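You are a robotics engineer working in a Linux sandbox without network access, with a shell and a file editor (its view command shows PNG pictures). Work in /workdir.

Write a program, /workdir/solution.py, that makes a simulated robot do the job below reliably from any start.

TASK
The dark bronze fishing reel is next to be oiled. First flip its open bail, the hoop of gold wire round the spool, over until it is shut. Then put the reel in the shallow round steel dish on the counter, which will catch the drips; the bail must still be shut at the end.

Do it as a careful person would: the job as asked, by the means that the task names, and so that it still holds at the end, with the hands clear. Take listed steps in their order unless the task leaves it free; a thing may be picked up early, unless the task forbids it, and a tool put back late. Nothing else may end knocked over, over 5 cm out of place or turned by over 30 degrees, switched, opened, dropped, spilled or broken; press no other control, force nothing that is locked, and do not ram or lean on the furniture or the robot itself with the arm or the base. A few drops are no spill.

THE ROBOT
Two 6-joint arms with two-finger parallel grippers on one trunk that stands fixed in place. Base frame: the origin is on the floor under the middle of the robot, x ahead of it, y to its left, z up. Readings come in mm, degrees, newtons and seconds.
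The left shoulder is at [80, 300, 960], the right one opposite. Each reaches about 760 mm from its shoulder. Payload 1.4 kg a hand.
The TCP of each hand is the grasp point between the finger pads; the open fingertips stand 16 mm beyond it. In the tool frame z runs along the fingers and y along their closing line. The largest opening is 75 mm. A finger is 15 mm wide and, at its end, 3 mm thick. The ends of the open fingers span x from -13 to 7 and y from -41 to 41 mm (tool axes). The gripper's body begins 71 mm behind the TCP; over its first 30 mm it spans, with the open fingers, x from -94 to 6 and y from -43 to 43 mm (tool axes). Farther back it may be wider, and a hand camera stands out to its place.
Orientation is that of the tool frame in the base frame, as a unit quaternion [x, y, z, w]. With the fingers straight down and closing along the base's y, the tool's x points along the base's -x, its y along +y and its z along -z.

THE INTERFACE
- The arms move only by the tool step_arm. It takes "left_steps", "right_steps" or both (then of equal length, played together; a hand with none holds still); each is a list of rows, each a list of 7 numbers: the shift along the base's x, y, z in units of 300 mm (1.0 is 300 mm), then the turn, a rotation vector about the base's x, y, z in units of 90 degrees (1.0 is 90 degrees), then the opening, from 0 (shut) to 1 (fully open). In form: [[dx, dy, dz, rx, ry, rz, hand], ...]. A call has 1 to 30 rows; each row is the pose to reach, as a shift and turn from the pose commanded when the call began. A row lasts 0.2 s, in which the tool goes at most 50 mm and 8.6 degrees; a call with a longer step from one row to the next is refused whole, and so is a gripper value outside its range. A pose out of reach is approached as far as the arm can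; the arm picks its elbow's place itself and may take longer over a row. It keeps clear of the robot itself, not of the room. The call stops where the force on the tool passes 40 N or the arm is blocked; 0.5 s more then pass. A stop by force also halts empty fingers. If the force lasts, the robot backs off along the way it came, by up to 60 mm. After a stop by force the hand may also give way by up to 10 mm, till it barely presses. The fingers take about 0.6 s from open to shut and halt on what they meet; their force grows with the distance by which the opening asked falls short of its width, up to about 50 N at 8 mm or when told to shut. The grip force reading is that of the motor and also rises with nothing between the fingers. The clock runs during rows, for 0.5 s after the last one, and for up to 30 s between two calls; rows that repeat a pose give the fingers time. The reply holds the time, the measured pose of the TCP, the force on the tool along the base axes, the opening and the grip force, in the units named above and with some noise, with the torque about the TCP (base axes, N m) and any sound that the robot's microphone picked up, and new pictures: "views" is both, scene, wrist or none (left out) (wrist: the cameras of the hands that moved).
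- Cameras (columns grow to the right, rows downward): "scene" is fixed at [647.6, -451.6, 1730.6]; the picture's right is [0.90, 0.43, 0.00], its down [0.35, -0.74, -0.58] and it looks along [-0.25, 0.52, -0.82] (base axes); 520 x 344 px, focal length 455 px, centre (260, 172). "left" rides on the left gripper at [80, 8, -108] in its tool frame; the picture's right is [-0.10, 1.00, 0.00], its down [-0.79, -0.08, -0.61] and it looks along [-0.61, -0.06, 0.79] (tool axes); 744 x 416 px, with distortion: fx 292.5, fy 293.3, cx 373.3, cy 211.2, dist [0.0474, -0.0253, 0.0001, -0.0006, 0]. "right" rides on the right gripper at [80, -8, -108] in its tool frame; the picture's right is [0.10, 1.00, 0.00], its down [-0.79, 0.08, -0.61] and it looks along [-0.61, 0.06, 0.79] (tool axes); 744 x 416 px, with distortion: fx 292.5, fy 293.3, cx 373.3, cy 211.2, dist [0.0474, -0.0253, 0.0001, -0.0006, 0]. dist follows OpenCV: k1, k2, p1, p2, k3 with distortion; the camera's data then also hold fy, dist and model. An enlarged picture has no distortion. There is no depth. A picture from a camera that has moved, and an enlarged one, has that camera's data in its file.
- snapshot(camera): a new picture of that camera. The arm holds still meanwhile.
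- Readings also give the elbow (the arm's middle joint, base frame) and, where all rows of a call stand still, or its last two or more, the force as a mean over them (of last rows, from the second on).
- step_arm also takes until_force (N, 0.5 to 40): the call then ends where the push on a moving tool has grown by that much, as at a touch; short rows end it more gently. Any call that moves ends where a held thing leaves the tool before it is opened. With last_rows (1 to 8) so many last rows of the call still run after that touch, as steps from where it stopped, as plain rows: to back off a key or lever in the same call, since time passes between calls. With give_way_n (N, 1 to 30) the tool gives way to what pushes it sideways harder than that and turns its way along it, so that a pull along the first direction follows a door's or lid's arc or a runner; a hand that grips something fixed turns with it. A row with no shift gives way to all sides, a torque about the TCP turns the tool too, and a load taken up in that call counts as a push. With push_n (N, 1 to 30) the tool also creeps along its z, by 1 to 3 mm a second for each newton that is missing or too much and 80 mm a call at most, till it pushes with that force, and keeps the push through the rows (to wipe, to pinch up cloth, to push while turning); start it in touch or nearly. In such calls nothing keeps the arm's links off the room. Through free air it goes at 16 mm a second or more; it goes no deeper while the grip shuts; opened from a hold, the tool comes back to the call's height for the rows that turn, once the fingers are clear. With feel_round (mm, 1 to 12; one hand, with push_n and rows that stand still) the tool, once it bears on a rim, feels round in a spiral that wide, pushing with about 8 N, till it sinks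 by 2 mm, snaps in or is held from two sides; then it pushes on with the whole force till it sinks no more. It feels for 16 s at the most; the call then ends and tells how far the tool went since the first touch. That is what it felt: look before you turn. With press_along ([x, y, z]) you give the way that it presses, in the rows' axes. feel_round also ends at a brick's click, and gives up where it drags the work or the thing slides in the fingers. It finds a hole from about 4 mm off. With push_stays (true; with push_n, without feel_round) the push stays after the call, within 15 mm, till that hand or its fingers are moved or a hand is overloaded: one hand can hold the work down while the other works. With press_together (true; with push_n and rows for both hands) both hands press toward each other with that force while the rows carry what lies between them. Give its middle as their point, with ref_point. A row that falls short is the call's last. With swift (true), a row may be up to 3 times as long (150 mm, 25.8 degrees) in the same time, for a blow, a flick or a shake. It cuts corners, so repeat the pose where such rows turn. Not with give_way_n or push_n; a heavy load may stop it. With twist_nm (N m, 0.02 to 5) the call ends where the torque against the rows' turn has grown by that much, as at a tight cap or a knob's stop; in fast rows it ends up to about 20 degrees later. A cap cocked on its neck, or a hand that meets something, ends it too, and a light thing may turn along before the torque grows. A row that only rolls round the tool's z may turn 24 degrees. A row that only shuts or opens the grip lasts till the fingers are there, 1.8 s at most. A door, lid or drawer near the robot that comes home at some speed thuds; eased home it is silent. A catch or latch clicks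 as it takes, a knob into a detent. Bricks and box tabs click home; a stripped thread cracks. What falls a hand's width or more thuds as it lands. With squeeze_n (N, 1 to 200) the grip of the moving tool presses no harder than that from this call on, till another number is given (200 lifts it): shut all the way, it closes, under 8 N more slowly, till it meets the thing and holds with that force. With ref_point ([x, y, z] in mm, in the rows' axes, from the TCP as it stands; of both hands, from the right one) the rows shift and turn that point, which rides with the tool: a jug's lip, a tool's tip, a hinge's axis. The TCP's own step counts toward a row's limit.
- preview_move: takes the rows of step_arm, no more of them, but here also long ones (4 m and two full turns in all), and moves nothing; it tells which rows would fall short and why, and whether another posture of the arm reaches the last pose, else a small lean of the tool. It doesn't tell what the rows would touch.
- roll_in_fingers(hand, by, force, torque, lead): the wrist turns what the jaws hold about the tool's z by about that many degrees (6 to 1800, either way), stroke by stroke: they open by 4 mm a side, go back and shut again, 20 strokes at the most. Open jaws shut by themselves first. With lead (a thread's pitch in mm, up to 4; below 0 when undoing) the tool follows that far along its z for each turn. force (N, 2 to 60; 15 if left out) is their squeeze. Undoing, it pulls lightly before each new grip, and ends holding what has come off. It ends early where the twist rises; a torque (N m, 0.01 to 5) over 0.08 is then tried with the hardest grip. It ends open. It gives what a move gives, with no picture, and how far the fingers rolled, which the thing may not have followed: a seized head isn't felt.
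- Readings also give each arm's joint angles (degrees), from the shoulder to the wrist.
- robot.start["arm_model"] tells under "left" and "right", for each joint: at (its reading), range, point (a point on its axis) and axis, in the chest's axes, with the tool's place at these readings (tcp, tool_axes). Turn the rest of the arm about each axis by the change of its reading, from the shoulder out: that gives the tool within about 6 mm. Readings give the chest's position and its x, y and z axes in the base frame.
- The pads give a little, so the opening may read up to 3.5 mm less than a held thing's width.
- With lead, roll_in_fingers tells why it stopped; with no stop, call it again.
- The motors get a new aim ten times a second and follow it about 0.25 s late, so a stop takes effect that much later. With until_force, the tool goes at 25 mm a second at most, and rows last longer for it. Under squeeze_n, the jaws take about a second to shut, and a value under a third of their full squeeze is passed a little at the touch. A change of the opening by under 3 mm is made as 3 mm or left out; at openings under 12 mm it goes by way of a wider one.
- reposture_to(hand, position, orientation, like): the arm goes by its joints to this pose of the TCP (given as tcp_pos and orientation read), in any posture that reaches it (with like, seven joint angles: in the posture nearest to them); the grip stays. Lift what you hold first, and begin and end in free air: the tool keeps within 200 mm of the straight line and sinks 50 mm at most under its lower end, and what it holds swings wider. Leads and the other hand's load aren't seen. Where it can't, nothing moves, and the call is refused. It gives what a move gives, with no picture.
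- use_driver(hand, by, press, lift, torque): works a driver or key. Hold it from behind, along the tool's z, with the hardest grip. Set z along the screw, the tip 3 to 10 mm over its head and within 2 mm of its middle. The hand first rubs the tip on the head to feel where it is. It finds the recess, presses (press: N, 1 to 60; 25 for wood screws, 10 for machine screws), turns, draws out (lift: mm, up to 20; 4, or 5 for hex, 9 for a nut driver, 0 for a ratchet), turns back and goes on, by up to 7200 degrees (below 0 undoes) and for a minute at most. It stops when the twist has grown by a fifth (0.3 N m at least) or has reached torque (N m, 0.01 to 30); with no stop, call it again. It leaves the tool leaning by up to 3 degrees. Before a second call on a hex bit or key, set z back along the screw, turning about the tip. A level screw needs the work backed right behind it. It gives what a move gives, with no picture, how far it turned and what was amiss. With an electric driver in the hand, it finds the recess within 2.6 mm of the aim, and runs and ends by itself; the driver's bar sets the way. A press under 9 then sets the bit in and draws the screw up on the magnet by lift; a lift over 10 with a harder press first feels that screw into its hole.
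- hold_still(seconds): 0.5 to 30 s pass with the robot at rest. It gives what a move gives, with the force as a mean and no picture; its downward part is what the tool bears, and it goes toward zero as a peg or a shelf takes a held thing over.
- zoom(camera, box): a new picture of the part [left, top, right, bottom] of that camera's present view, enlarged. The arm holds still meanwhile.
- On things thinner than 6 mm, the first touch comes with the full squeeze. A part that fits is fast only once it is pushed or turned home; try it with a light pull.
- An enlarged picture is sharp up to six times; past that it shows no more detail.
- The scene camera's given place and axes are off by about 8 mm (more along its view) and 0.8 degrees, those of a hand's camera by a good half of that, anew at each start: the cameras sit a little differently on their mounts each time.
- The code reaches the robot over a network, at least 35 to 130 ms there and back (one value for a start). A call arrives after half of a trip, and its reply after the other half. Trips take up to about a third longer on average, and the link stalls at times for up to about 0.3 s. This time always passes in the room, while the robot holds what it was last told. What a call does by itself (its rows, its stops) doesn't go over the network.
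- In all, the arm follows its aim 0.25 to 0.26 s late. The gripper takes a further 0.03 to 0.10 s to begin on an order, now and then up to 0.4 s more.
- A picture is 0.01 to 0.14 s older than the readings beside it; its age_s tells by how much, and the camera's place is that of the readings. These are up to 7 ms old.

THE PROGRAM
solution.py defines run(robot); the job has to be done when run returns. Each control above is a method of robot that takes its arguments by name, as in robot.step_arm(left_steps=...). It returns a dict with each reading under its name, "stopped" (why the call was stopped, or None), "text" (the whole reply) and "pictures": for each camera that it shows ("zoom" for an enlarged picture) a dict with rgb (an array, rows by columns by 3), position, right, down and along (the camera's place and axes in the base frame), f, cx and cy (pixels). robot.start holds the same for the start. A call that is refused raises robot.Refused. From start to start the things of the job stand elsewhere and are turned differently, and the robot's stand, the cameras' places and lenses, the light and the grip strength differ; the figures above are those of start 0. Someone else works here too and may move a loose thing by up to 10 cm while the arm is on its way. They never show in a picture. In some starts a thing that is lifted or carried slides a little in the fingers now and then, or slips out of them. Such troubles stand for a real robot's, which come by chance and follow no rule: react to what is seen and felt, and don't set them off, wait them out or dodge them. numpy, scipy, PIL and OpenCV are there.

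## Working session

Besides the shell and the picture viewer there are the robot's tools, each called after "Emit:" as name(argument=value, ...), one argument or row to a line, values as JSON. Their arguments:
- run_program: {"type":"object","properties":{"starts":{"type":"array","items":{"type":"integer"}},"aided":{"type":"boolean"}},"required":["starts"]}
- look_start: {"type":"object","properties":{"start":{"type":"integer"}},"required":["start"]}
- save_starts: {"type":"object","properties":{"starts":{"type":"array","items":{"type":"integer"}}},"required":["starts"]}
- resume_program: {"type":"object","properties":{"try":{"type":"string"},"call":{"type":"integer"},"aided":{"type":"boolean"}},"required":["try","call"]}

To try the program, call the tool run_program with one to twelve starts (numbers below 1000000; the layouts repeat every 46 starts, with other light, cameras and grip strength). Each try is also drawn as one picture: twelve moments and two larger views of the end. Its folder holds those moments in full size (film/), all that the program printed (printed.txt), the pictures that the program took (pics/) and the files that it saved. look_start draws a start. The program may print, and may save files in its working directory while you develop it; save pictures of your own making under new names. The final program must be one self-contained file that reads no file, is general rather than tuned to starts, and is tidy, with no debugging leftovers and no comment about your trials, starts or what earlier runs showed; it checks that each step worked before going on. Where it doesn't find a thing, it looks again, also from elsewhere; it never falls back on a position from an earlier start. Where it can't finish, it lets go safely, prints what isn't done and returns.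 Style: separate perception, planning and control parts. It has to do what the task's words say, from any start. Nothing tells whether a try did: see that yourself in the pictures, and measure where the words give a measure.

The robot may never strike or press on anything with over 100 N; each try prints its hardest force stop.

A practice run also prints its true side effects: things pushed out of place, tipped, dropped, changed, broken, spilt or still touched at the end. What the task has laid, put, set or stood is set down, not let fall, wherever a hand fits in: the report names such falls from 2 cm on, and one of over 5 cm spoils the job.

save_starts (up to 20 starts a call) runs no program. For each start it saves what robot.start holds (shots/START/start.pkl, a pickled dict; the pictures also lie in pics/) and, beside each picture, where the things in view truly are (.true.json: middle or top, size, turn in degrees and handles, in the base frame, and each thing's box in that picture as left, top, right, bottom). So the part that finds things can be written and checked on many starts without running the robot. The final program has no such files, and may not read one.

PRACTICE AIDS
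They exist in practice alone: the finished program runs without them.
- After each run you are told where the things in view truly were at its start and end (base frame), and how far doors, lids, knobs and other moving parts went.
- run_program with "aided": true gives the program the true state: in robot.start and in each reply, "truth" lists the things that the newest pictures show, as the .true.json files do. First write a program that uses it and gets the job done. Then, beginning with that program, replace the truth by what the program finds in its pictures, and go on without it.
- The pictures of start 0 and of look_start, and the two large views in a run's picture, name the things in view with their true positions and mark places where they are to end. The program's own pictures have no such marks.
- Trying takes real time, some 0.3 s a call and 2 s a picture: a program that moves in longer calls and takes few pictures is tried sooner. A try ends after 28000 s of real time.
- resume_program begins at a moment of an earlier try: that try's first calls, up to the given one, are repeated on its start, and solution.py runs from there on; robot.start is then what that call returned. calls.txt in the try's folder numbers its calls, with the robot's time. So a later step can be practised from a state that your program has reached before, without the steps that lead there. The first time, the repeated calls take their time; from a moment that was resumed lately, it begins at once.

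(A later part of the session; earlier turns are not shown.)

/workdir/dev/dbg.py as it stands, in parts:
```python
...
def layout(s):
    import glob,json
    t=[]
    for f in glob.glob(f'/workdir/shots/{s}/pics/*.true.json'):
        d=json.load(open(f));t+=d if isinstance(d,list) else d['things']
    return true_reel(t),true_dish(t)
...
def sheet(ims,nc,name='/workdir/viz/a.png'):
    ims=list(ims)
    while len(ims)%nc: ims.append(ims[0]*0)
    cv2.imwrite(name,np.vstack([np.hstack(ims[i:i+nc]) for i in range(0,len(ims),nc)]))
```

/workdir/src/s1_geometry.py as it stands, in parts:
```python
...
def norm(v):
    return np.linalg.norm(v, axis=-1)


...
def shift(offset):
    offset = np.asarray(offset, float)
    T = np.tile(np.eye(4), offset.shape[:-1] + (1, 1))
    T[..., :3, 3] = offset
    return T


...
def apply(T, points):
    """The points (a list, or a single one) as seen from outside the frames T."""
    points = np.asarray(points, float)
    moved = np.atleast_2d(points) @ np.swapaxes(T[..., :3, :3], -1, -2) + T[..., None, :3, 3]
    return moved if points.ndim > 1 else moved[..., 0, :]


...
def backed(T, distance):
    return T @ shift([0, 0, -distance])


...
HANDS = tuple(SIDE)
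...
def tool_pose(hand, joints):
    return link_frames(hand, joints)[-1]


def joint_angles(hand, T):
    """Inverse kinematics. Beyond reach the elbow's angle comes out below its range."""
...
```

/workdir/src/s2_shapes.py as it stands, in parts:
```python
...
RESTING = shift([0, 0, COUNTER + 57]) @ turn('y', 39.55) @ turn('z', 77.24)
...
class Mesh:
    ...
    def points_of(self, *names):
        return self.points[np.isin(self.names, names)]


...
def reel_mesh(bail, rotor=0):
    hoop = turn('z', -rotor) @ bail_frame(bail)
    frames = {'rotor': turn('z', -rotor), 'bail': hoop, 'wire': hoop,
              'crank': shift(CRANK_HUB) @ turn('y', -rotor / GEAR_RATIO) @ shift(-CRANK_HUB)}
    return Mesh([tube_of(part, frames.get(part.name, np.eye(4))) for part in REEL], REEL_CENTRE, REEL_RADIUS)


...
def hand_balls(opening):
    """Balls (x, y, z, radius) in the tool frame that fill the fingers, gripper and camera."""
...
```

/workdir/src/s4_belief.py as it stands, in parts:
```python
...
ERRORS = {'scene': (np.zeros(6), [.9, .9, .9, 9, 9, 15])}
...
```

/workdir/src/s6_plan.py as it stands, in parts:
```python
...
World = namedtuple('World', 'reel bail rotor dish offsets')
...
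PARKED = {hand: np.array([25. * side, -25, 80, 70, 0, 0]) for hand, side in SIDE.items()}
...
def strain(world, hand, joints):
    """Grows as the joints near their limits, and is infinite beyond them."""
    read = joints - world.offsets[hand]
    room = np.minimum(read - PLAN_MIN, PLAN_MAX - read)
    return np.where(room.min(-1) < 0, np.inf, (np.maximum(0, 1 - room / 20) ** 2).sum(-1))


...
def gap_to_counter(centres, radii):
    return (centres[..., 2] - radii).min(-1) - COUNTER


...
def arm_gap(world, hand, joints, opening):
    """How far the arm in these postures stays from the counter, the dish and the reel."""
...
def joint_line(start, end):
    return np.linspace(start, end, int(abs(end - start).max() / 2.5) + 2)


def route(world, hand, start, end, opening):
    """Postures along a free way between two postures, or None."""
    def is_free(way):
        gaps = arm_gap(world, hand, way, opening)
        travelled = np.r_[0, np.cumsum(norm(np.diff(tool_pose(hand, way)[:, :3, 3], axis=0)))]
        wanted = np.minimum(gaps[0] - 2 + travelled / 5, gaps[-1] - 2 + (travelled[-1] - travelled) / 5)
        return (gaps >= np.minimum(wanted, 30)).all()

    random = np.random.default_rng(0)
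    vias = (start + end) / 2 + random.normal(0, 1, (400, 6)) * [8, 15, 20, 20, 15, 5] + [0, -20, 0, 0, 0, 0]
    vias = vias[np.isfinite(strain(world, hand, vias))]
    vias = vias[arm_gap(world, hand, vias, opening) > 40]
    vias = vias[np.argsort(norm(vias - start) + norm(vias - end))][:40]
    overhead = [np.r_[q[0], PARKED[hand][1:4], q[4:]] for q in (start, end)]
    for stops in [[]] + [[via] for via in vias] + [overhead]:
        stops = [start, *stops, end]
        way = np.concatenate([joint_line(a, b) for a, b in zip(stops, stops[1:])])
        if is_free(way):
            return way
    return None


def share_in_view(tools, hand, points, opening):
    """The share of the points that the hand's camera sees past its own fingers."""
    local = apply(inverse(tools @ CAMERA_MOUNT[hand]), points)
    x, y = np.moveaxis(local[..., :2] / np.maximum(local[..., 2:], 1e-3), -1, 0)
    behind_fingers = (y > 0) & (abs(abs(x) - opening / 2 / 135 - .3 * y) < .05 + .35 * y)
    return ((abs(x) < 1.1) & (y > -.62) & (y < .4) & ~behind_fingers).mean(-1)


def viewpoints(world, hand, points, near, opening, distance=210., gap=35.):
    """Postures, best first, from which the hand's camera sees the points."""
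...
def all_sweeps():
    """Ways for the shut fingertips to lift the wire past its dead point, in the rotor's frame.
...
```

```bash
cd /workdir; cat src/s7_control.py dev/dbg.py dev/x0.py dev/x2.py dev/mk.sh dev/dv.py dev/t1.py
```

```text
# ======================================================================================
# Control
# ======================================================================================

FAST, CARRYING, SLOW = (32, 6), (16, 4), (7, 3)  # mm and degrees a row
LONGEST_ROW, MOST_ROWS = (48, 8.3), 30
FRICTION_LAG = np.array([.25, .55, .55, .45, .3, .35])  # degrees that a moving joint trails by
DROOP = np.array([2.9, 2.9, 2.9, 22.5, 22.5, 22.5]) / 1000  # degrees for each mm of the reel's lever


class Arms:
    """Moves the tools to true poses, allowing for joint errors, friction and the reel's weight."""

    def __init__(self, robot, belief):
        self.robot, self.belief = robot, belief
        self.note(robot.start)
        self.grips = {hand: belief.openings[hand] for hand in HANDS}
        self.commands = {hand: tool_pose(hand, belief.joints[hand]) for hand in HANDS}
        self.bearing = dict.fromkeys(HANDS, 0.)

    def note(self, reply):
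        for hand in HANDS:
            rotation = Rotation.from_quat(reply[hand + '_orientation']).as_matrix()
            self.belief.joints[hand] = joint_angles(hand, pose(rotation, reply[hand + '_tcp_pos']))
            self.belief.openings[hand] = reply[hand + '_opening']

    def posture(self, hand):
        return joint_angles(hand, self.belief.tool(hand))

    def droop(self, hand, joints):
        """How far each joint gives under the whole weight of the reel in this hand."""
        if self.belief.holder != hand:
            return np.zeros_like(joints)
        point = apply(inverse(self.belief.tool(hand)) @ self.belief.place('reel'), REEL_MASS_CENTRE)
        heights = apply(tool_pose(hand, joints[..., None, :] + np.eye(7, 6, -1) * .1), point)[..., 2]
        return DROOP * (heights[..., 1:] - heights[..., :1]) / np.radians(.1)

    def command(self, hand, aims, **options):
        """Send the motors through these poses; tells whether the arm got through."""
        rows = [self.commands[hand]]
        for target in aims:
            rows += list(between(rows[-1], target, *LONGEST_ROW))
        grip = float(np.clip(self.grips[hand] / FULL_OPENING, 0, 1))
        for first in range(1, len(rows), MOST_ROWS):
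            batch = rows[first:first + MOST_ROWS]
            steps = [difference(self.commands[hand], row) for row in batch]
            steps = [[*map(float, step[3:] / 300), *map(float, step[:3] / 90), grip] for step in steps]
            reply = self.robot.step_arm(**{hand + '_steps': steps}, **options)
            self.note(reply)
            if reply['stopped'] or 'out of reach' in reply['text']:
                joints = self.belief.joints[hand]
                self.commands[hand] = tool_pose(hand, joints + self.bearing[hand] * self.droop(hand, joints))
                return False
            self.commands[hand] = batch[-1]
        return True

    def follow(self, hand, way, pace, bearing=None):
        """Move the tool through true poses, ending with this share of the reel's weight borne."""
        joints = self.belief.joints[hand]
        rows = [tool_pose(hand, joints)]
        targets = tool_pose(hand, self.belief.readings_at(hand, np.asarray(way)))
        for target, following in zip(targets, [*targets[1:], None]):
            if following is None or len(between(rows[-1], following, *pace)) > 1:
                rows += list(between(rows[-1], target, *pace))
        rows = joint_angles(hand, np.array(rows))
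        bearing = self.bearing[hand] if bearing is None else bearing
        droops = np.linspace(self.bearing[hand], bearing, len(rows))[:, None] * self.droop(hand, rows)
        lags = [joint_angles(hand, self.commands[hand]) - joints - droops[0]]
        for step in np.diff(rows, axis=0):
            lags.append(lags[-1] + (FRICTION_LAG * np.sign(step) - lags[-1]) * np.minimum(1, abs(step) / 2))
        self.bearing[hand] = bearing
        return self.command(hand, tool_pose(hand, rows + droops + lags)[1:])

    def settle(self, hand, target, tolerance=1.3):
        """Make up for what the tool still lags until it stands at the target."""
        for _ in range(3):
            miss = difference(self.belief.tool(hand), target)
            if max(norm(miss[3:]), norm(miss[:3])) < tolerance:
                break
            if not self.follow(hand, [target], SLOW):
                return False
        return True

    def go_limp(self, hand, pressing=0.):
        """Aim the motors at where the tool is (or that much lower), so that it carries nothing."""
        self.bearing[hand] = 0.
        target = raised(tool_pose(hand, self.belief.joints[hand]), -pressing)
        return self.command(hand, between(self.commands[hand], target, *SLOW))

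    def set_grip(self, hand, opening, **options):
        self.grips[hand] = opening
        self.command(hand, [self.commands[hand]] * 2, **options)

    def rest(self, seconds=.5):
        self.note(self.robot.hold_still(seconds=seconds))

import pickle,time
np.set_printoptions(precision=1,suppress=True,linewidth=200)
def true_reel(truth):
    T={x['name'].replace('bronze reel','').strip():x for x in truth or []}
    if 'rotor' not in T: return None
    Z=-unit(T['rotor']['axis']);o=np.array(T['rotor']['pivot'])
    if 'crank' in T: Y=-np.array(T['crank']['axis']);X=np.cross(Y,Z)
    elif 'grip' in T: Y=np.array(T['grip']['axis']);X=np.cross(Y,Z)
    elif '' in T:
        X=unit(np.array(T['']['centre'])-o);X=unit(X-Z*(X@Z));X=Rotation.from_rotvec(-Z*np.arctan2(3.5,39.3)).apply(X);Y=np.cross(Z,X)
    else: return None
    U,_,V=np.linalg.svd(np.c_[X,Y,Z]);return pose(U@V,o)
def true_dish(truth):
    D=[x['centre'] for x in truth or [] if 'dish' in x['name']]
    return np.array([D[0][0],D[0][1],D[0][2]-11.]) if D else None
def true_parts(truth): return {x['name'].replace('bronze reel ','')[:2]:x['now'] for x in truth or [] if 'now' in x}
def layout(s):
    import glob,json
    t=[]
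    for f in glob.glob(f'/workdir/shots/{s}/pics/*.true.json'):
        d=json.load(open(f));t+=d if isinstance(d,list) else d['things']
    return true_reel(t),true_dish(t)
def overlay(v,m,X,txt='',size=300):
    X=inverse(v.frame)@X;i,n,L,_=v.outline(m,X);P=apply(X,m.points[i]);D=m.pieces[i]@X[:3,:3].T/4;k=size/v.size
    o=(255*(v.rgb[:,:,::-1]/max(v.rgb.max(),1))**.7).astype(np.uint8);o[~v.valid]//=2;o=np.ascontiguousarray(cv2.resize(o,(size,size),interpolation=cv2.INTER_AREA))
    f=lambda P:np.round(((v.pixels(P)+.5)*k-.5)*16).astype(int)
    for a,b in zip(f(P-D),f(P+D)): cv2.line(o,tuple(a),tuple(b),(0,255,0),1,cv2.LINE_AA,4)
    cv2.putText(o,txt,(3,14),0,.45,(0,0,255),1,cv2.LINE_AA)
    return o
def sheet(ims,nc,name='/workdir/viz/a.png'):
    ims=list(ims)
    while len(ims)%nc: ims.append(ims[0]*0)
    cv2.imwrite(name,np.vstack([np.hstack(ims[i:i+nc]) for i in range(0,len(ims),nc)]))

class Spy:
    def __init__(s,r): s.r=r;s.start=r.start;s.Refused=r.Refused;s.truth=r.start.get('truth');s.n=0;CALLS.append(('start',{},{a:b for a,b in r.start.items() if a!='pictures'}))
    def __getattr__(s,k):
        f=getattr(s.r,k)
        def g(*a,**kw):
            o=f(*a,**kw);s.n+=1;CALLS.append((k,kw,{a:b for a,b in o.items() if a!='pictures'}))
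            if o.get('pictures') and o.get('truth'): s.truth=o['truth']
            if o.get('stopped'): print('STOP',s.n,o['stopped'])
            for l in o['text'].split('\n'):
                if 'out of reach' in l or 'sound' in l or 'heard' in l: print('  !',s.n,l[:150])
            return o
        return g
IMS=[];LOG=[];CALLS=[]
_fit=Eyes.fit
def _fit2(self,picture,name):
    import copy
    b=copy.deepcopy(self.belief);fit,v=_fit(self,picture,name);LOG.append((picture.camera,picture.data,name,b,self.robot.truth))
    IMS.append(overlay(v,self.belief.mesh(name),fit.pose,f'{len(IMS)} {picture.camera} {name} {fit.quality:.2f} {fit.seen:.0f}'));return fit,v
Eyes.fit=_fit2
def dump():
    pickle.dump(CALLS,open('calls.pkl','wb'))
    for k in range(0,len(IMS),20): sheet(IMS[k:k+20],5,f'fits{k//20}.png')
    pickle.dump([(a,b,c,d.__dict__,e) for a,b,c,d,e in LOG],open('log.pkl','wb'))
class X:
    def __init__(s,robot):
        s.r=Spy(robot);s.b=Belief();s.a=Arms(s.r,s.b);s.e=Eyes(s.r,s.b)
        s.b.assume('reel',true_reel(s.r.truth),(.5,.5,1,1,1,1));s.b.assume('dish',shift(true_dish(s.r.truth)),(.3,.3,.1,1,1,.7))
        for h in HANDS:
            T=s.b.tool(h);up=shift([-30,0,max(0,1000-T[2,3])])@T
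            s.a.follow(h,[up],FAST);s.a.follow(h,tool_pose(h,joint_line(s.a.posture(h),PARKED[h])),FAST)
    def w(s,reel=True): return World(s.b.place('reel') if reel else None,s.b.bail,s.b.rotor,s.b.place('dish'),{h:s.b.part((h,'joints')) for h in HANDS})
    def go(s,h,q,op):
        way=route(s.w(),h,s.a.posture(h),q,op);s.a.grips[h]=op;return s.a.follow(h,tool_pose(h,way),FAST)
    def view(s,h,name,q):
        pts=apply(s.b.place(name),s.b.mesh(name).corners[::20])
        s.go(h,viewpoints(s.w(),h,pts,q,75)[0],75);s.a.rest();return s.e.look(h,name)
    def truth(s):
        s.r.snapshot(camera='scene');return true_reel(s.r.truth),true_parts(s.r.truth)
    def park_other(s,h):
        o=[k for k in HANDS if k!=h][0]
        if abs(s.a.posture(o)-PARKED[o]).max()>15: s.go(o,PARKED[o],75)
    def flip(s):
        b,a,e=s.b,s.a,s.e;S,c=all_sweeps();w=s.w();R=w.reel@turn('z',-w.rotor);best=[]
        for h in HANDS:
            W=R@S;W=np.concatenate([backed(W[:,:1],50),W,backed(W[:,-1:],50)],1);q=joint_angles(h,W);cc=c+strain(w,h,q).max(1)
            cc[np.min([arm_gap(w,h,q[:,0],75),arm_gap(w,h,q[:,1],0)+5],0)<8]=np.inf
            B=hand_balls(0);cc[gap_to_counter(apply(W,B[:,:3]),B[:,3]).min(1)<10]=np.inf
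            best.append((cc.min(),h,cc.argmin()))
        cost,h,i=min(best)
        if not np.isfinite(cost): print('no flip');return False
        P=lambda:b.place('reel')@turn('z',-b.rotor)@S[i]
        s.view(h,'reel',joint_angles(h,backed(P()[0],50)));s.go(h,joint_angles(h,backed(P()[0],50)),75);a.settle(h,backed(P()[0],50));a.rest();e.look(h,'reel')
        a.set_grip(h,0);W=P();a.follow(h,W[:1],SLOW);a.settle(h,W[0]);a.follow(h,W[1:],SLOW);a.follow(h,[backed(W[-1],50)],SLOW)
        Q,p=s.truth();print('flip',h,round(cost,2),p,difference(w.reel,Q) if Q is not None else None);b.bail=0;return True
OFFS=[(0,10),(-6,18),(-10,24),(-16,24),(-10,29),(-20,15)]
def lows(Q,D,ro=0):
    m=reel_mesh(0,ro);return {k:round(apply(Q,m.points_of(*v))[:,2].min()-900,1) for k,v in dict(body=['body'],foot=['foot']).items()}|{'grip':round(apply(Q,m.points_of('crank')[m.points_of('crank')[:,1]<-70])[:,2].min()-900,1)}
def run(robot):
  try:
    x=X(robot);b,a,e=x.b,x.a,x.e;D0=true_dish(robot.start['truth'])
    if not x.flip(): return
    h='right';x.park_other(h)
    for off in OFFS:
        Q=b.place('reel');w=x.w();best=[]
        for args in itertools.product([48],[0,180],[-90,-75,-60],[0,1]):
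            G=spool_grasp(*args)
            if hand_gap(reel_tree(0),G,75,10)<3.5: continue
            for psi in range(0,360,15):
                Qt=shift([*w.dish[:2,3],2])@turn('z',psi)@shift([-off[0],-off[1],0])@RESTING
                c=strain(w,h,joint_angles(h,np.array([Q@G,backed(Q@G,60),raised(Q@G,40),Qt@G,backed(Qt@G,60),raised(Qt@G,40)]))).sum()+abs(args[2]+90)/50+abs((heading(Q[:3,2])-psi+180)%360-180)/200
                best.append((c,args,psi))
        c,args,psi=min(best);G=spool_grasp(*args);Qt=lambda:shift([*b.place('dish')[:2,3],3])@turn('z',psi)@shift([-off[0],-off[1],0])@RESTING
        if off==OFFS[0]:
            x.view(h,'dish',joint_angles(h,backed(Qt()@G,60)));x.view(h,'dish',joint_angles(h,raised(Qt()@G,60)))
        x.view(h,'reel',joint_angles(h,backed(Q@G,60)))
        x.go(h,joint_angles(h,backed(b.place('reel')@G,60)),75);a.rest();e.look(h,'reel')
        Q=b.place('reel');T=Q@G;a.follow(h,[backed(T,25)],SLOW);d0=difference(backed(T,25),b.tool(h))[3:];a.settle(h,backed(T,25));a.follow(h,[T],SLOW);d1=difference(T,b.tool(h))[3:];a.settle(h,T)
        a.set_grip(h,0);b.assume('reel',Q,(4,4,4,2,2,2),h)
        a.follow(h,[raised(T,3)],SLOW,1.);a.follow(h,[raised(T,40)],SLOW);d2=difference(raised(T,40),b.tool(h))[3:]
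        tool=lambda dz:raised(Qt(),dz)@inverse(b.place('reel'))@b.tool(h)
        a.follow(h,tool_pose(h,joint_line(a.posture(h),joint_angles(h,tool(40)))),CARRYING);a.settle(h,tool(40));a.rest()
        s1=e.look(h,'reel');s2=e.look(h,'dish')
        a.follow(h,[tool(12)],SLOW);a.settle(h,tool(12));T=tool(0);a.follow(h,[T],SLOW);d3=difference(T,b.tool(h))
        a.go_limp(h,5);d4=difference(T,b.tool(h));a.go_limp(h);d5=difference(T,b.tool(h));a.set_grip(h,75);d6=difference(T,b.tool(h))
        Qe=b.place('reel');b.assume('reel',Qt(),(4,4,4,3,3,3));a.follow(h,[backed(b.tool(h),60)],SLOW);a.rest(1)
        Q5,p=x.truth();D=true_dish(x.r.truth);b.rotor=round(p.get('ro',b.rotor))
        F=shift(Q5[:3,3])@turn('z',heading(Q5[:3,2]))
        print(off,args,psi,s1,s2,'track',d0,d1,d2,'down',d3,d4,d6,'\n   got',apply(inverse(F),D)[:2],'tilt',difference(RESTING,inverse(turn('z',heading(Q5[:3,2])))@Q5)[[0,1,5]],lows(Q5,D,b.rotor),b.rotor,'dish',D-D0)
        b.assume('reel',Q5,(2,2,3,3,3,2))
  finally: dump()
#!/bin/bash
cd /workdir; cat src/s[1-7]*.py dev/dbg.py dev/x0.py dev/$1.py > solution.py; python3 -m py_compile solution.py
import sys,glob,pickle,json,time,os
_src=''.join(open(f).read() for f in sorted(glob.glob('/workdir/src/s*.py')))
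exec(compile(_src,'src','exec'))
exec(open('/workdir/dev/dbg.py').read())
exec(open('/workdir/dev/dv.py').read())
sys.path.insert(0,'dev');import lib
q=np.array([20,30,70,30,-40,77.]);print(np.abs(tool_pose('left',q)-lib.fk('left',q)).max(),joint_angles('left',tool_pose('left',q)),len(hand_balls(30)))
# global search on the scene pictures
def sweep(pic,mesh,attitudes,pitch):
    C=inverse(pic.reported);out=[]
    for x in np.arange(380,860,pitch):
        for y in np.arange(-450,451,pitch):
            Ps=shift([x,y,0])@attitudes;c=apply(Ps[0],[0,0,0]);cc=apply(C,c)
            if not pic.project(apply(C,c+np.array([[0,0,0],[60,0,0],[-60,0,0],[0,60,0],[0,-60,0]])))[1].any(): continue
            v=View(pic,cc,mesh.radius+pitch*.55,2.4)
            for s,X in v.search(mesh,C@Ps)[:1]:
                p=(pic.reported@X)[:3,3];o=pic.reported[:3,3];p=o+(p-o)*(c[2]-o[2])/(p[2]-o[2]);out.append((s,p,heading((pic.reported@X)[:3,2])))
    out.sort(key=lambda o:-o[0]);keep=[]
    for o in out:
        if all(norm(o[1]-k[1])>40 for k in keep):keep.append(o)
    return keep
for s in range(int(sys.argv[1]),46,2):
    d=pickle.load(open(f'shots/{s}/start.pkl','rb'));pic=Picture('scene',d['pictures']['scene']);Q,D=layout(s);t0=time.time()
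    a=sweep(pic,reel_mesh(118),turn('z',np.arange(0,360,15))@RESTING,150);b=sweep(pic,dish_mesh(),shift([[0,0,900.]]),150)
    print(s,'reel %.1f %.1f'%(a[0][0],a[1][0]),(a[0][1]-Q[:3,3])[:2].astype(int),int((a[0][2]-heading(Q[:3,2])+180)%360-180),'dish %.1f %.1f'%(b[0][0],b[1][0]),(b[0][1]-D)[:2].astype(int),round(time.time()-t0))
```

View /workdir/start0/pics/000_scene.png

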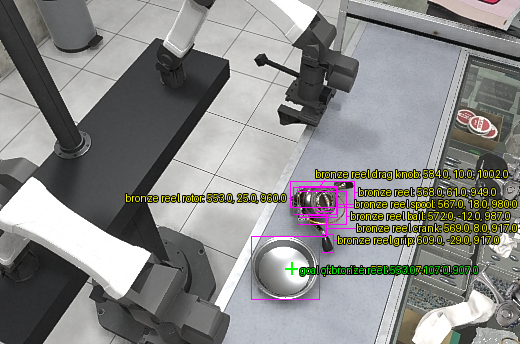

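```bash
cd /workdir; ls -t runs | head -5; R=runs/$(ls -t runs | head -1); ls $R; cat $R/printed.txt | tail -20; cat > dev/t3.py <<'E'
exec(open('/workdir/dev/dv.py').read())
s=int(sys.argv[1]);Q,D=layout(s)
w=World(Q,118,0,shift(D),{h:ERRORS[h,'joints'][0] for h in HANDS})
S,c=all_sweeps();R=w.reel;best=[]
for h in HANDS:
    W=R@S;W=np.concatenate([backed(W[:,:1],50),W,backed(W[:,-1:],50)],1);q=joint_angles(h,W);cc=c+strain(w,h,q).max(1)
    cc[np.min([arm_gap(w,h,q[:,0],75),arm_gap(w,h,q[:,1],0)+5],0)<8]=np.inf
    B=hand_balls(0);cc[gap_to_counter(apply(W,B[:,:3]),B[:,3]).min(1)<10]=np.inf
    best.append((cc.min(),h,cc.argmin()))
print(best)
cost,h,i=min(best)
q=joint_angles(h,backed(R@S[i,0],50));print(q)
pts=apply(Q,reel_mesh(118).corners[::20])
V=viewpoints(w,h,pts,q,75);print(V[:5],arm_gap(w,h,V[:5],75))
print(PARKED[h],arm_gap(w,h,PARKED[h],75),tool_pose(h,PARKED[h]))
for v in V[:5]:
    r=route(w,h,PARKED[h],v,75);print(None if r is None else len(r), arm_gap(w,h,joint_line(PARKED[h],v),75))
E
python3 dev/t3.py 28
```

```text
014_start28
013_start28
012_start28
012_start30
011_start11
calls.pkl
calls.txt
film
film.png
log.pkl
pics
printed.txt
solution.py
    ~~~~~~^^^^^^^^^^^^^^^^^^^^^^^^^^^^^^^^^^^^^^^^^^^^
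  File "solution.py", line 1105, in view
    s.go(h,viewpoints(s.w(),h,pts,q,75)[0],75);s.a.rest();return s.e.look(h,name)
    ~~~~^^^^^^^^^^^^^^^^^^^^^^^^^^^^^^^^^^^^^^
  File "solution.py", line 1102, in go
    way=route(s.w(),h,s.a.posture(h),q,op);s.a.grips[h]=op;return s.a.follow(h,tool_pose(h,way),FAST)
                                                                               ~~~~~~~~~^^^^^^^
  File "solution.py", line 141, in tool_pose
    return link_frames(hand, joints)[-1]
           ~~~~~~~~~~~^^^^^^^^^^^^^^
  File "solution.py", line 131, in link_frames
    q = np.moveaxis(np.asarray(joints, float), -1, 0)
    source = normalize_axis_tuple(source, a.ndim, 'source')
    axis = tuple(normalize_axis_index(ax, ndim, argname) for ax in axis)
    axis = tuple(normalize_axis_index(ax, ndim, argname) for ax in axis)
                 ~~~~~~~~~~~~~~~~~~~~^^^^^^^^^^^^^^^^^^^
numpy.exceptions.AxisError: source: axis -1 is out of bounds for array of dimension 0
[(np.float64(0.5453472028766748), 'left', np.int64(464)), (np.float64(0.7862829644343842), 'right', np.int64(1237))]
[-71.6  18.  134.7 -48.  -63.2  74.5]
[[-67.6  18.3 135.5 -56.8 -64.   76.6]
 [-70.4  18.2 130.6 -43.3 -64.7  83.3]
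 [-69.   13.6 132.9 -36.2 -60.2  80. ]
 [-69.5  15.1 129.7 -34.9 -65.6  79.9]
 [-68.   12.9 136.3 -44.7 -65.9  69.2]] [37.  36.4 38.5 41.1 43. ]
[ 25. -25.  80.  70.   0.   0.] 60.0 [[  -0.5   -0.4    0.7  283.2]
 [  -0.2    0.9    0.3  404.1]
 [  -0.8    0.    -0.6 1215.1]
 [   0.     0.     0.     1. ]]
None [60.  60.  60.  60.  60.  60.  60.  60.  60.  60.  60.  60.  60.  60.  60.  60.  60.  60.  60.  60.  60.  60.  60.  60.  60.  60.  60.  60.  60.  60.  60.  60.  60.  60.  60.  51.4 40.5 31.2 22.6
 14.2  9.4  3.6 -3.3 -6.3 -5.3 -2.9  1.   8.8 14.8 22.7 31.4 37. ]
89 [60.  60.  60.  60.  60.  60.  60.  60.  60.  60.  60.  60.  60.  60.  60.  60.  60.  60.  60.  60.  60.  60.  60.  60.  60.  60.  60.  60.  60.  60.  60.  52.1 40.6 31.6 22.4 15.8 10.1  2.6 -3.
 -3.7 -2.9 -0.1  5.8 14.3 25.1 34.8 36.4]
85 [60.  60.  60.  60.  60.  60.  60.  60.  60.  60.  60.  60.  60.  60.  60.  60.  60.  60.  60.  60.  60.  60.  60.  60.  60.  60.  60.  60.  60.  58.6 47.2 38.3 27.9 15.7  7.2  0.9 -3.9 -2.2  2.3
  9.2 16.1 25.  36.1 38.5]
84 [60.  60.  60.  60.  60.  60.  60.  60.  60.  60.  60.  60.  60.  60.  60.  60.  60.  60.  60.  60.  60.  60.  60.  60.  60.  60.  60.  60.  60.  54.8 43.9 36.  27.1 16.4  9.8  4.3 -1.1 -2.7 -0.9
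  5.1 15.5 28.  41.1]
None [60.  60.  60.  60.  60.  60.  60.  60.  60.  60.  60.  60.  60.  60.  60.  60.  60.  60.  60.  60.  60.  60.  60.  60.  60.  60.  60.  60.  60.  60.  60.  60.  56.2 46.1 38.2 29.3 19.1 10.6  4.3
 -1.1 -2.1  0.2  7.3 14.8 23.4 34.  43. ]
```

```bash
cd /workdir; python3 - <<'E'
import re
p='src/s6_plan.py';s=open(p).read()
a=s.index('def route(');b=s.index('def share_in_view')
s=s[:a]+'''def route(world, hand, start, end, opening):
    """Postures along a free way between two postures, or None."""
    def is_free(first, last):
        way = joint_line(first, last)
        gaps = arm_gap(world, hand, way, opening)
        travelled = np.r_[0, np.cumsum(norm(np.diff(tool_pose(hand, way)[:, :3, 3], axis=0)))]
        wanted = np.minimum(gaps[0] - 2 + travelled / 5, gaps[-1] - 2 + (travelled[-1] - travelled) / 5)
        return (gaps >= np.minimum(wanted, 30)).all()

    def exits(first, last):
        random = np.random.default_rng(0)
        stops = (first + (last - first) * random.uniform(0, .5, (300, 1)) + [0, -12, 0, 0, 0, 0]
                 + random.normal(0, 1, (300, 6)) * [6, 12, 18, 18, 12, 5])
        stops = stops[np.isfinite(strain(world, hand, stops))]
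        stops = stops[arm_gap(world, hand, stops, opening) > 45]
        stops = stops[np.argsort(norm(stops - first) + norm(stops - last))]
        return [first, *itertools.islice((stop for stop in stops if is_free(first, stop)), 12)]

    if is_free(start, end):
        return joint_line(start, end)
    pairs = itertools.product(exits(start, end), exits(end, start))
    for first, last in sorted(pairs, key=lambda pair: norm(np.diff([start, *pair, end], axis=0)).sum()):
        if is_free(first, last):
            return np.concatenate([joint_line(start, first), joint_line(first, last), joint_line(last, end)])
    return None


'''+s[b:]
open(p,'w').write(s)
E
time python3 dev/t3.py 28 | grep -v '^ ' | cut -c1-60; dev/mk.sh x2
```

```text
[(np.float64(0.5453472028766748), 'left', np.int64(464)), (n
[-71.6  18.  134.7 -48.  -63.2  74.5]
[[-67.6  18.3 135.5 -56.8 -64.   76.6]
[ 25. -25.  80.  70.   0.   0.] 60.0 [[  -0.5   -0.4    0.7 
61 [60.  60.  60.  60.  60.  60.  60.  60.  60.  60.  60.  6
55 [60.  60.  60.  60.  60.  60.  60.  60.  60.  60.  60.  6
50 [60.  60.  60.  60.  60.  60.  60.  60.  60.  60.  60.  6
51 [60.  60.  60.  60.  60.  60.  60.  60.  60.  60.  60.  6
51 [60.  60.  60.  60.  60.  60.  60.  60.  60.  60.  60.  6
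real	0m24.487s
user	0m23.063s
sys	0m0.349s
```

Emit:
run_program(
  starts=[28],
  aided=true,
)

```text
start 28: the program ran to its end; ended at 248 s after 202 calls; force stops 0; side effects: none; picture: runs/015_start28/film.png
truly, at the start (base frame, mm): bronze reel bail middle [418.0, 10.0, 987.0], turned to 118.0 degrees (shut 0.0, open 118.0); bronze reel middle [489.0, -6.0, 949.0], turned 32.0 degrees; parts dish middle [506.0, -229.0, 911.0], turned -18.0 degrees; bronze reel anti-reverse switch middle [456.0, 51.0, 944.0], turned to -22.0 degrees (shut -22.0, open 22.0); bronze reel rotor middle [459.0, 19.0, 960.0], turned to -1.7 degrees (shut 0.0, open 360.0); bronze reel spool middle [448.0, 7.0, 980.0], turned 32.0 degrees; bronze reel drag knob middle [435.0, -7.0, 1002.0], turned 32.0 degrees; bronze reel crank middle [438.0, 8.0, 917.0], turned to -0.3 degrees (shut 0.0, open 360.0); bronze reel grip middle [392.0, -21.0, 917.0], turned to 1.9 degrees (shut 0.0, open 360.0)
truly, at the end (base frame, mm): bronze reel bail middle [477.0, -231.0, 1006.0], turned to -0.0 degrees (shut 0.0, open 118.0); bronze reel middle [510.0, -264.0, 951.0], turned 24.0 degrees; parts dish middle [496.0, -228.0, 911.0], turned -19.0 degrees; bronze reel drag knob middle [456.0, -262.0, 1004.0], turned 24.0 degrees; bronze reel spool middle [470.0, -249.0, 982.0], turned 24.0 degrees; bronze reel rotor middle [482.0, -237.0, 963.0], turned to 14.0 degrees (shut 0.0, open 360.0); bronze reel grip middle [410.0, -265.0, 918.0], turned to 7.0 degrees (shut 0.0, open 360.0); bronze reel anti-reverse switch middle [483.0, -204.0, 949.0], turned to -22.0 degrees (shut -22.0, open 22.0); bronze reel crank middle [460.0, -242.0, 920.0], turned to 2.7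 degrees (shut 0.0, open 360.0); pen middle [760.0, -260.0, 904.0], turned -145.0 degrees; crumpled tissue middle [715.0, -72.0, 912.0], its own corners [[736.0, -1.0, 911.0], [781.0, -21.0, 914.0], [689.0, -138.0, 900.0], [669.0, -144.0, 910.0]], 20% lying open; plain yellow sheet middle [773.0, -356.0, 900.0], its own corners [[652.0, -275.0, 900.0], [675.0, -464.0, 900.0], [894.0, -437.0, 900.0], [871.0, -248.0, 900.0]], 100% lying open; precision screwdriver middle [717.0, -515.0, 905.0], turned 0.0 degrees; scuffed yellow sheet middle [780.0, -359.0, 901.0], its own corners [[664.0, -272.0, 900.0], [677.0, -462.0, 901.0], [896.0, -446.0, 900.0], [883.0, -257.0, 901.0]], 100% lying open; large silver reel bail middle [798.0, -140.0, 996.0], turned to -0.0 degrees (shut 0.0, open 118.0); large silver reel middle [788.0, -149.0, 951.0], turned -115.0 degrees
truly, parts that move: bronze reel bail turns from 0 (shut) to 118 (open) degrees: 118 at the start, -0 to 118 on the way, -0 at the end; bronze reel anti-reverse switch turns from -22 (shut) to 22 (open) degrees: -22 at the start, -22 to -22 on the way, -22 at the end; bronze reel rotor turns from 0 (shut) to 360 (open) degrees: -1.7 at the start, -1.7 to 14 on the way, 14 at the end; bronze reel crank turns from 0 (shut) to 360 (open) degrees: -0.3 at the start, -0.3 to 2.7 on the way, 2.7 at the end; bronze reel grip turns from 0 (shut) to 360 (open) degrees: 1.9 at the start, 1.9 to 7 on the way, 7 at the end; medium silver reel rotor turns from 0 (shut) to 360 (open) degrees: -0 at the start, -0 to -0 on the way, -0 at the end; large silver reel bail turns from 0 (shut) to 118 (open) degrees: -0 at the start, -0 to -0 on the way, -0 at the end; large silver reel rotor turns from 0 (shut) to 360 (open) degrees: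 0 at the start, 0 to 0 on the way, 0 at the end
flip left 0.55 {'ba': -0.0, 'ro': 9.4, 'an': -22.0, 'cr': 1.8, 'gr': 1.9, 'me': -0.0, 'la': -0.0} [ 0.  -0.3  0.9  1.   0.   0. ]
(0, 10) (48, 0, -90, 0) 225 True False track [-0.9 -0.8 -0.6] [-1.6 -0.8 -1.1] [ 0.4  0.5 -8.3] down [-0.  -0.4 -0.   0.8  0.2  3.1] [-0.  -0.5 -0.1  0.4 -0.9  1.1] [-0.2 -0.6 -0.1  0.5 -1.4  1.1] 
   got [-5.5  7.2] tilt [-2.8  3.5  4. ] {'body': np.float64(6.5), 'foot': np.float64(0.2), 'grip': np.float64(2.1)} 10 dish [1. 0. 0.]
(-6, 18) (48, 0, -90, 0) 225 True False track [-0.7  0.8  0.9] [-0.9 -0.1 -0.5] [ 1.3  0.6 -4.6] down [-0.1 -0.5  0.1  0.4  0.5  3.9] [-0.  -0.6 -0.1  1.1 -0.3  0.8] [-0.  -0.6 -0.1  1.1 -0.1  0.8] 
   got [-6.9 17.1] tilt [-2.5  2.6  4. ] {'body': np.float64(6.0), 'foot': np.float64(0.4), 'grip': np.float64(3.1)} 10 dish [1. 0. 0.]
(-10, 24) (48, 0, -90, 0) 225 True False track [-0.1  1.6 -0.2] [ 0.7 -0.6  1.2] [-0.3  0.3 -2.5] down [-0.1 -0.8 -0.1  2.   0.1  3.5] [-0.2 -1.  -0.4  2.8 -0.3  1.2] [-0.2 -0.9 -0.5  2.9 -1.1  1.3] 
   got [-7.8 16.3] tilt [-2.6  2.1  4. ] {'body': np.float64(5.8), 'foot': np.float64(0.1), 'grip': np.float64(3.7)} 10 dish [-2.  0.  0.]
(-16, 24) (48, 0, -90, 0) 225 True False track [-0.8  0.5  0.5] [-0.2  0.2 -0.5] [ 1.5 -1.1 -4.6] down [-0.2 -0.9 -0.1  2.1  0.1  4.8] [-0.6 -0.6 -0.3  1.6 -1.7  0.9] [-0.5 -0.6 -0.5  1.9 -2.   1.4] 
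   got [-9.2 13.4] tilt [-2.3  2.   4. ] {'body': np.float64(5.7), 'foot': np.float64(0.5), 'grip': np.float64(3.8)} 12 dish [-10.  -2.   0.]
(-10, 29) (48, 0, -90, 0) 225 True False track [-1.4  1.  -0.3] [1.2 1.1 2.2] [ 1.3  0.4 -4.9] down [-0.  -0.8 -0.1  0.8 -0.6  2.6] [-0.2 -0.9 -0.3  1.7 -0.   0. ] [-0.2 -0.9 -0.3  1.8  0.3  0.1] 
   got [-6.  16.4] tilt [-2.5  3.3  4. ] {'body': np.float64(6.5), 'foot': np.float64(0.6), 'grip': np.float64(2.1)} 12 dish [-9.  2.  0.]
(-20, 15) (48, 0, -90, 0) 225 True False track [ 0.1  0.4 -0. ] [-0.2  0.7 -0.6] [ 2.2 -0.3 -6. ] down [-0.1 -0.7 -0.1  0.6 -0.8  3.1] [-0.2 -0.9 -0.5  2.2 -1.5  0.7] [-0.1 -0.9 -0.6  2.3 -1.3  0.9] 
   got [-13.4   3.5] tilt [-2.3  2.   4. ] {'body': np.float64(5.7), 'foot': np.float64(0.5), 'grip': np.float64(3.8)} 14 dish [-10.   1.   0.]
```

View /workdir/runs/015_start28/film.png

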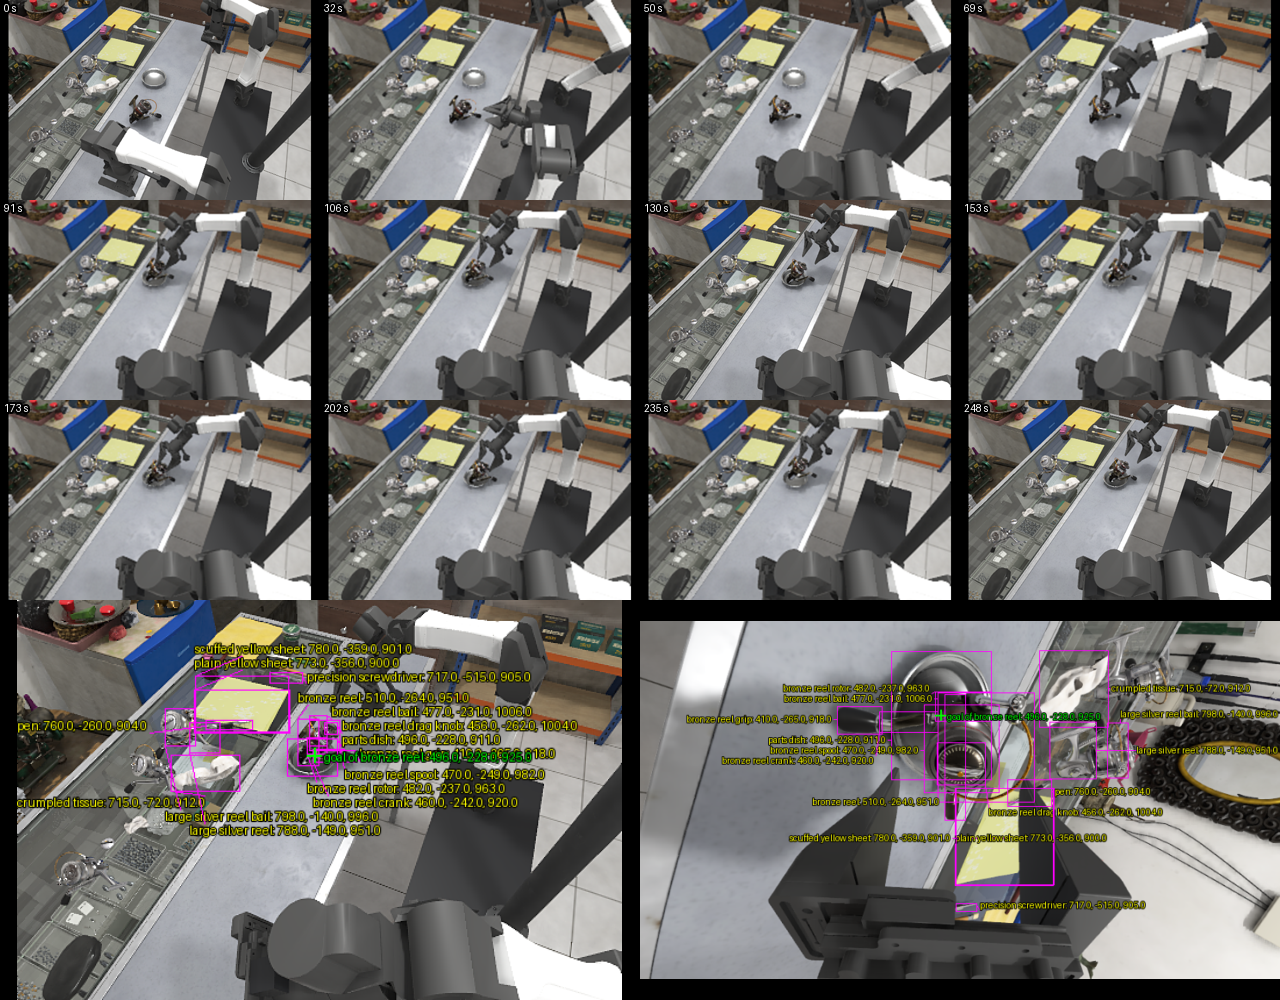

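View /workdir/runs/015_start28/fits0.png

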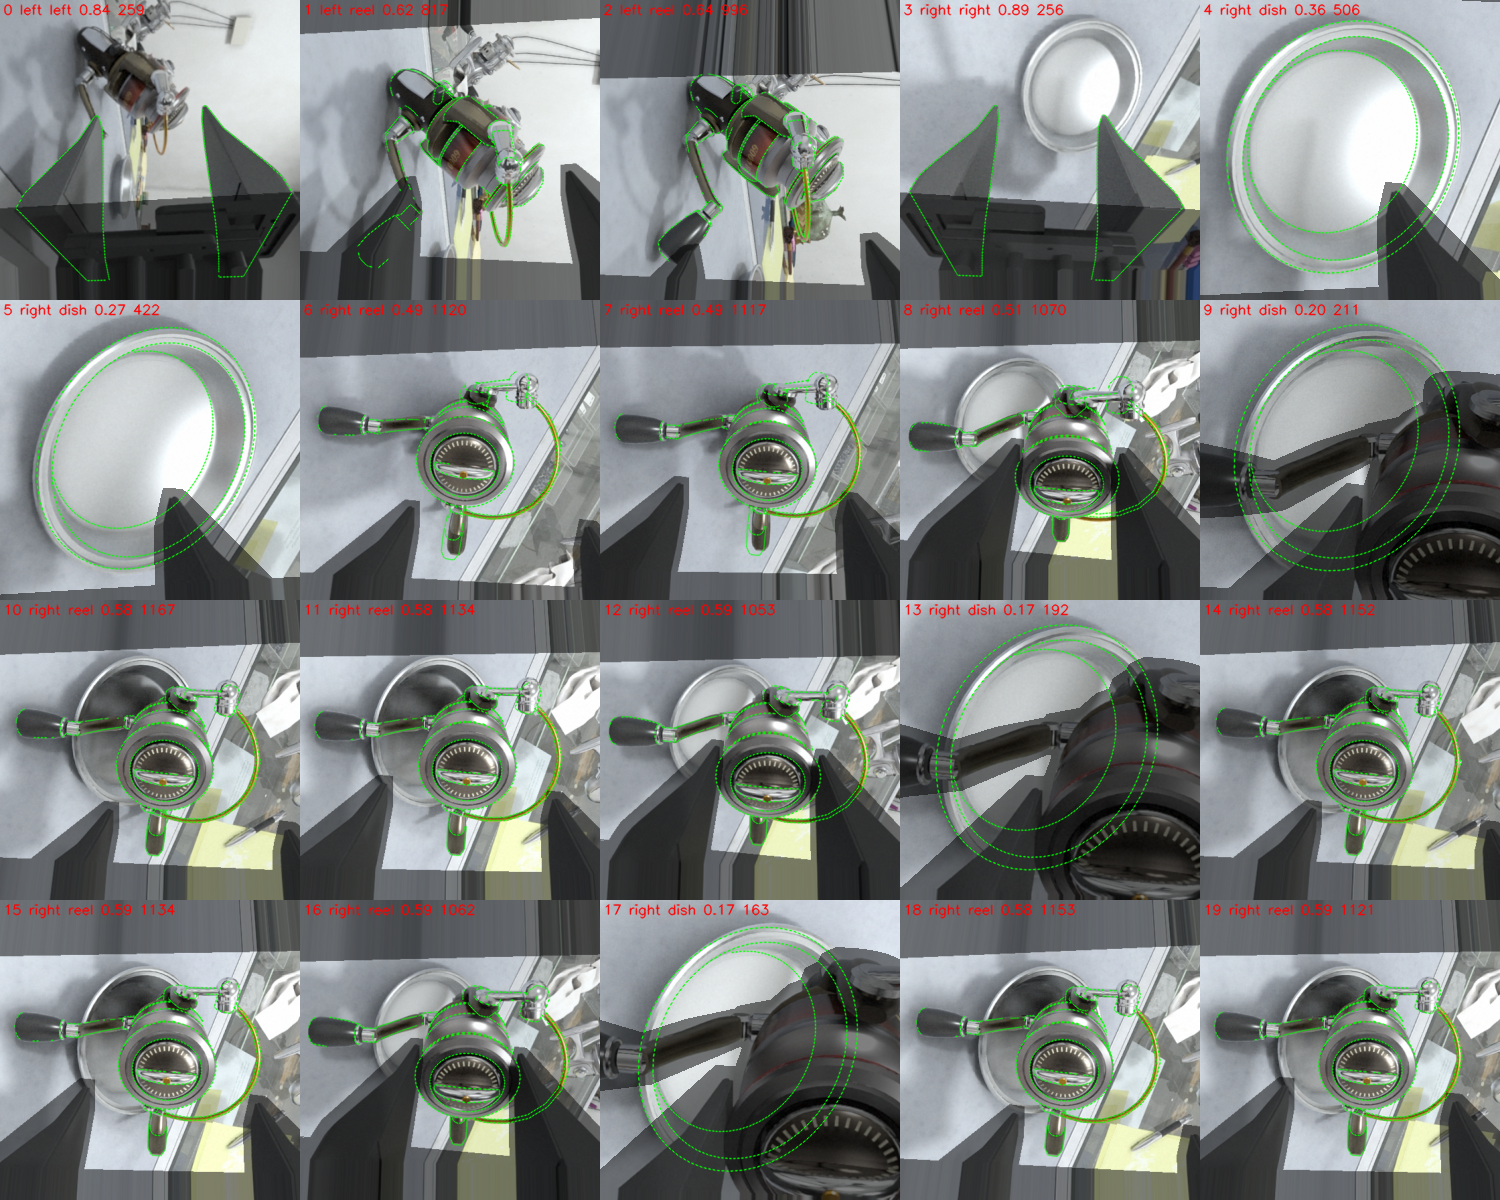

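```bash
cd /workdir; cat > dev/t4.py <<'E'
exec(open('/workdir/dev/dv.py').read())
m=reel_mesh(0,0)
print({k:round(apply(RESTING,m.points_of(k))[:,2].min()-900,1) for k in ('body','foot','crank')})
L=pickle.load(open('runs/015_start28/log.pkl','rb'))
ims=[]
for i in (4,5,9):
    cam,data,name,bd,tr=L[i]
    ims.append(data['rgb'][:,:,::-1])
L0=L[0];ims.append(L0[1]['rgb'][:,:,::-1])
sheet(ims,2)
E
python3 dev/t4.py
```

```text
{'body': np.float64(0.6), 'foot': np.float64(-0.2), 'crank': np.float64(1.1)}Traceback (most recent call last):
  File "/workdir/dev/t4.py", line 10, in <module>
    sheet(ims,2)
    ~~~~~^^^^^^^
  File "<string>", line 34, in sheet
    return _nx.concatenate(arrs, 1, dtype=dtype, casting=casting)
           ~~~~~~~~~~~~~~~^^^^^^^^^^^^^^^^^^^^^^^^^^^^^^^^^^^^^^^
ValueError: all the input array dimensions except for the concatenation axis must match exactly, but along dimension 0, the array at index 0 has size 417 and the array at index 1 has size 416
```

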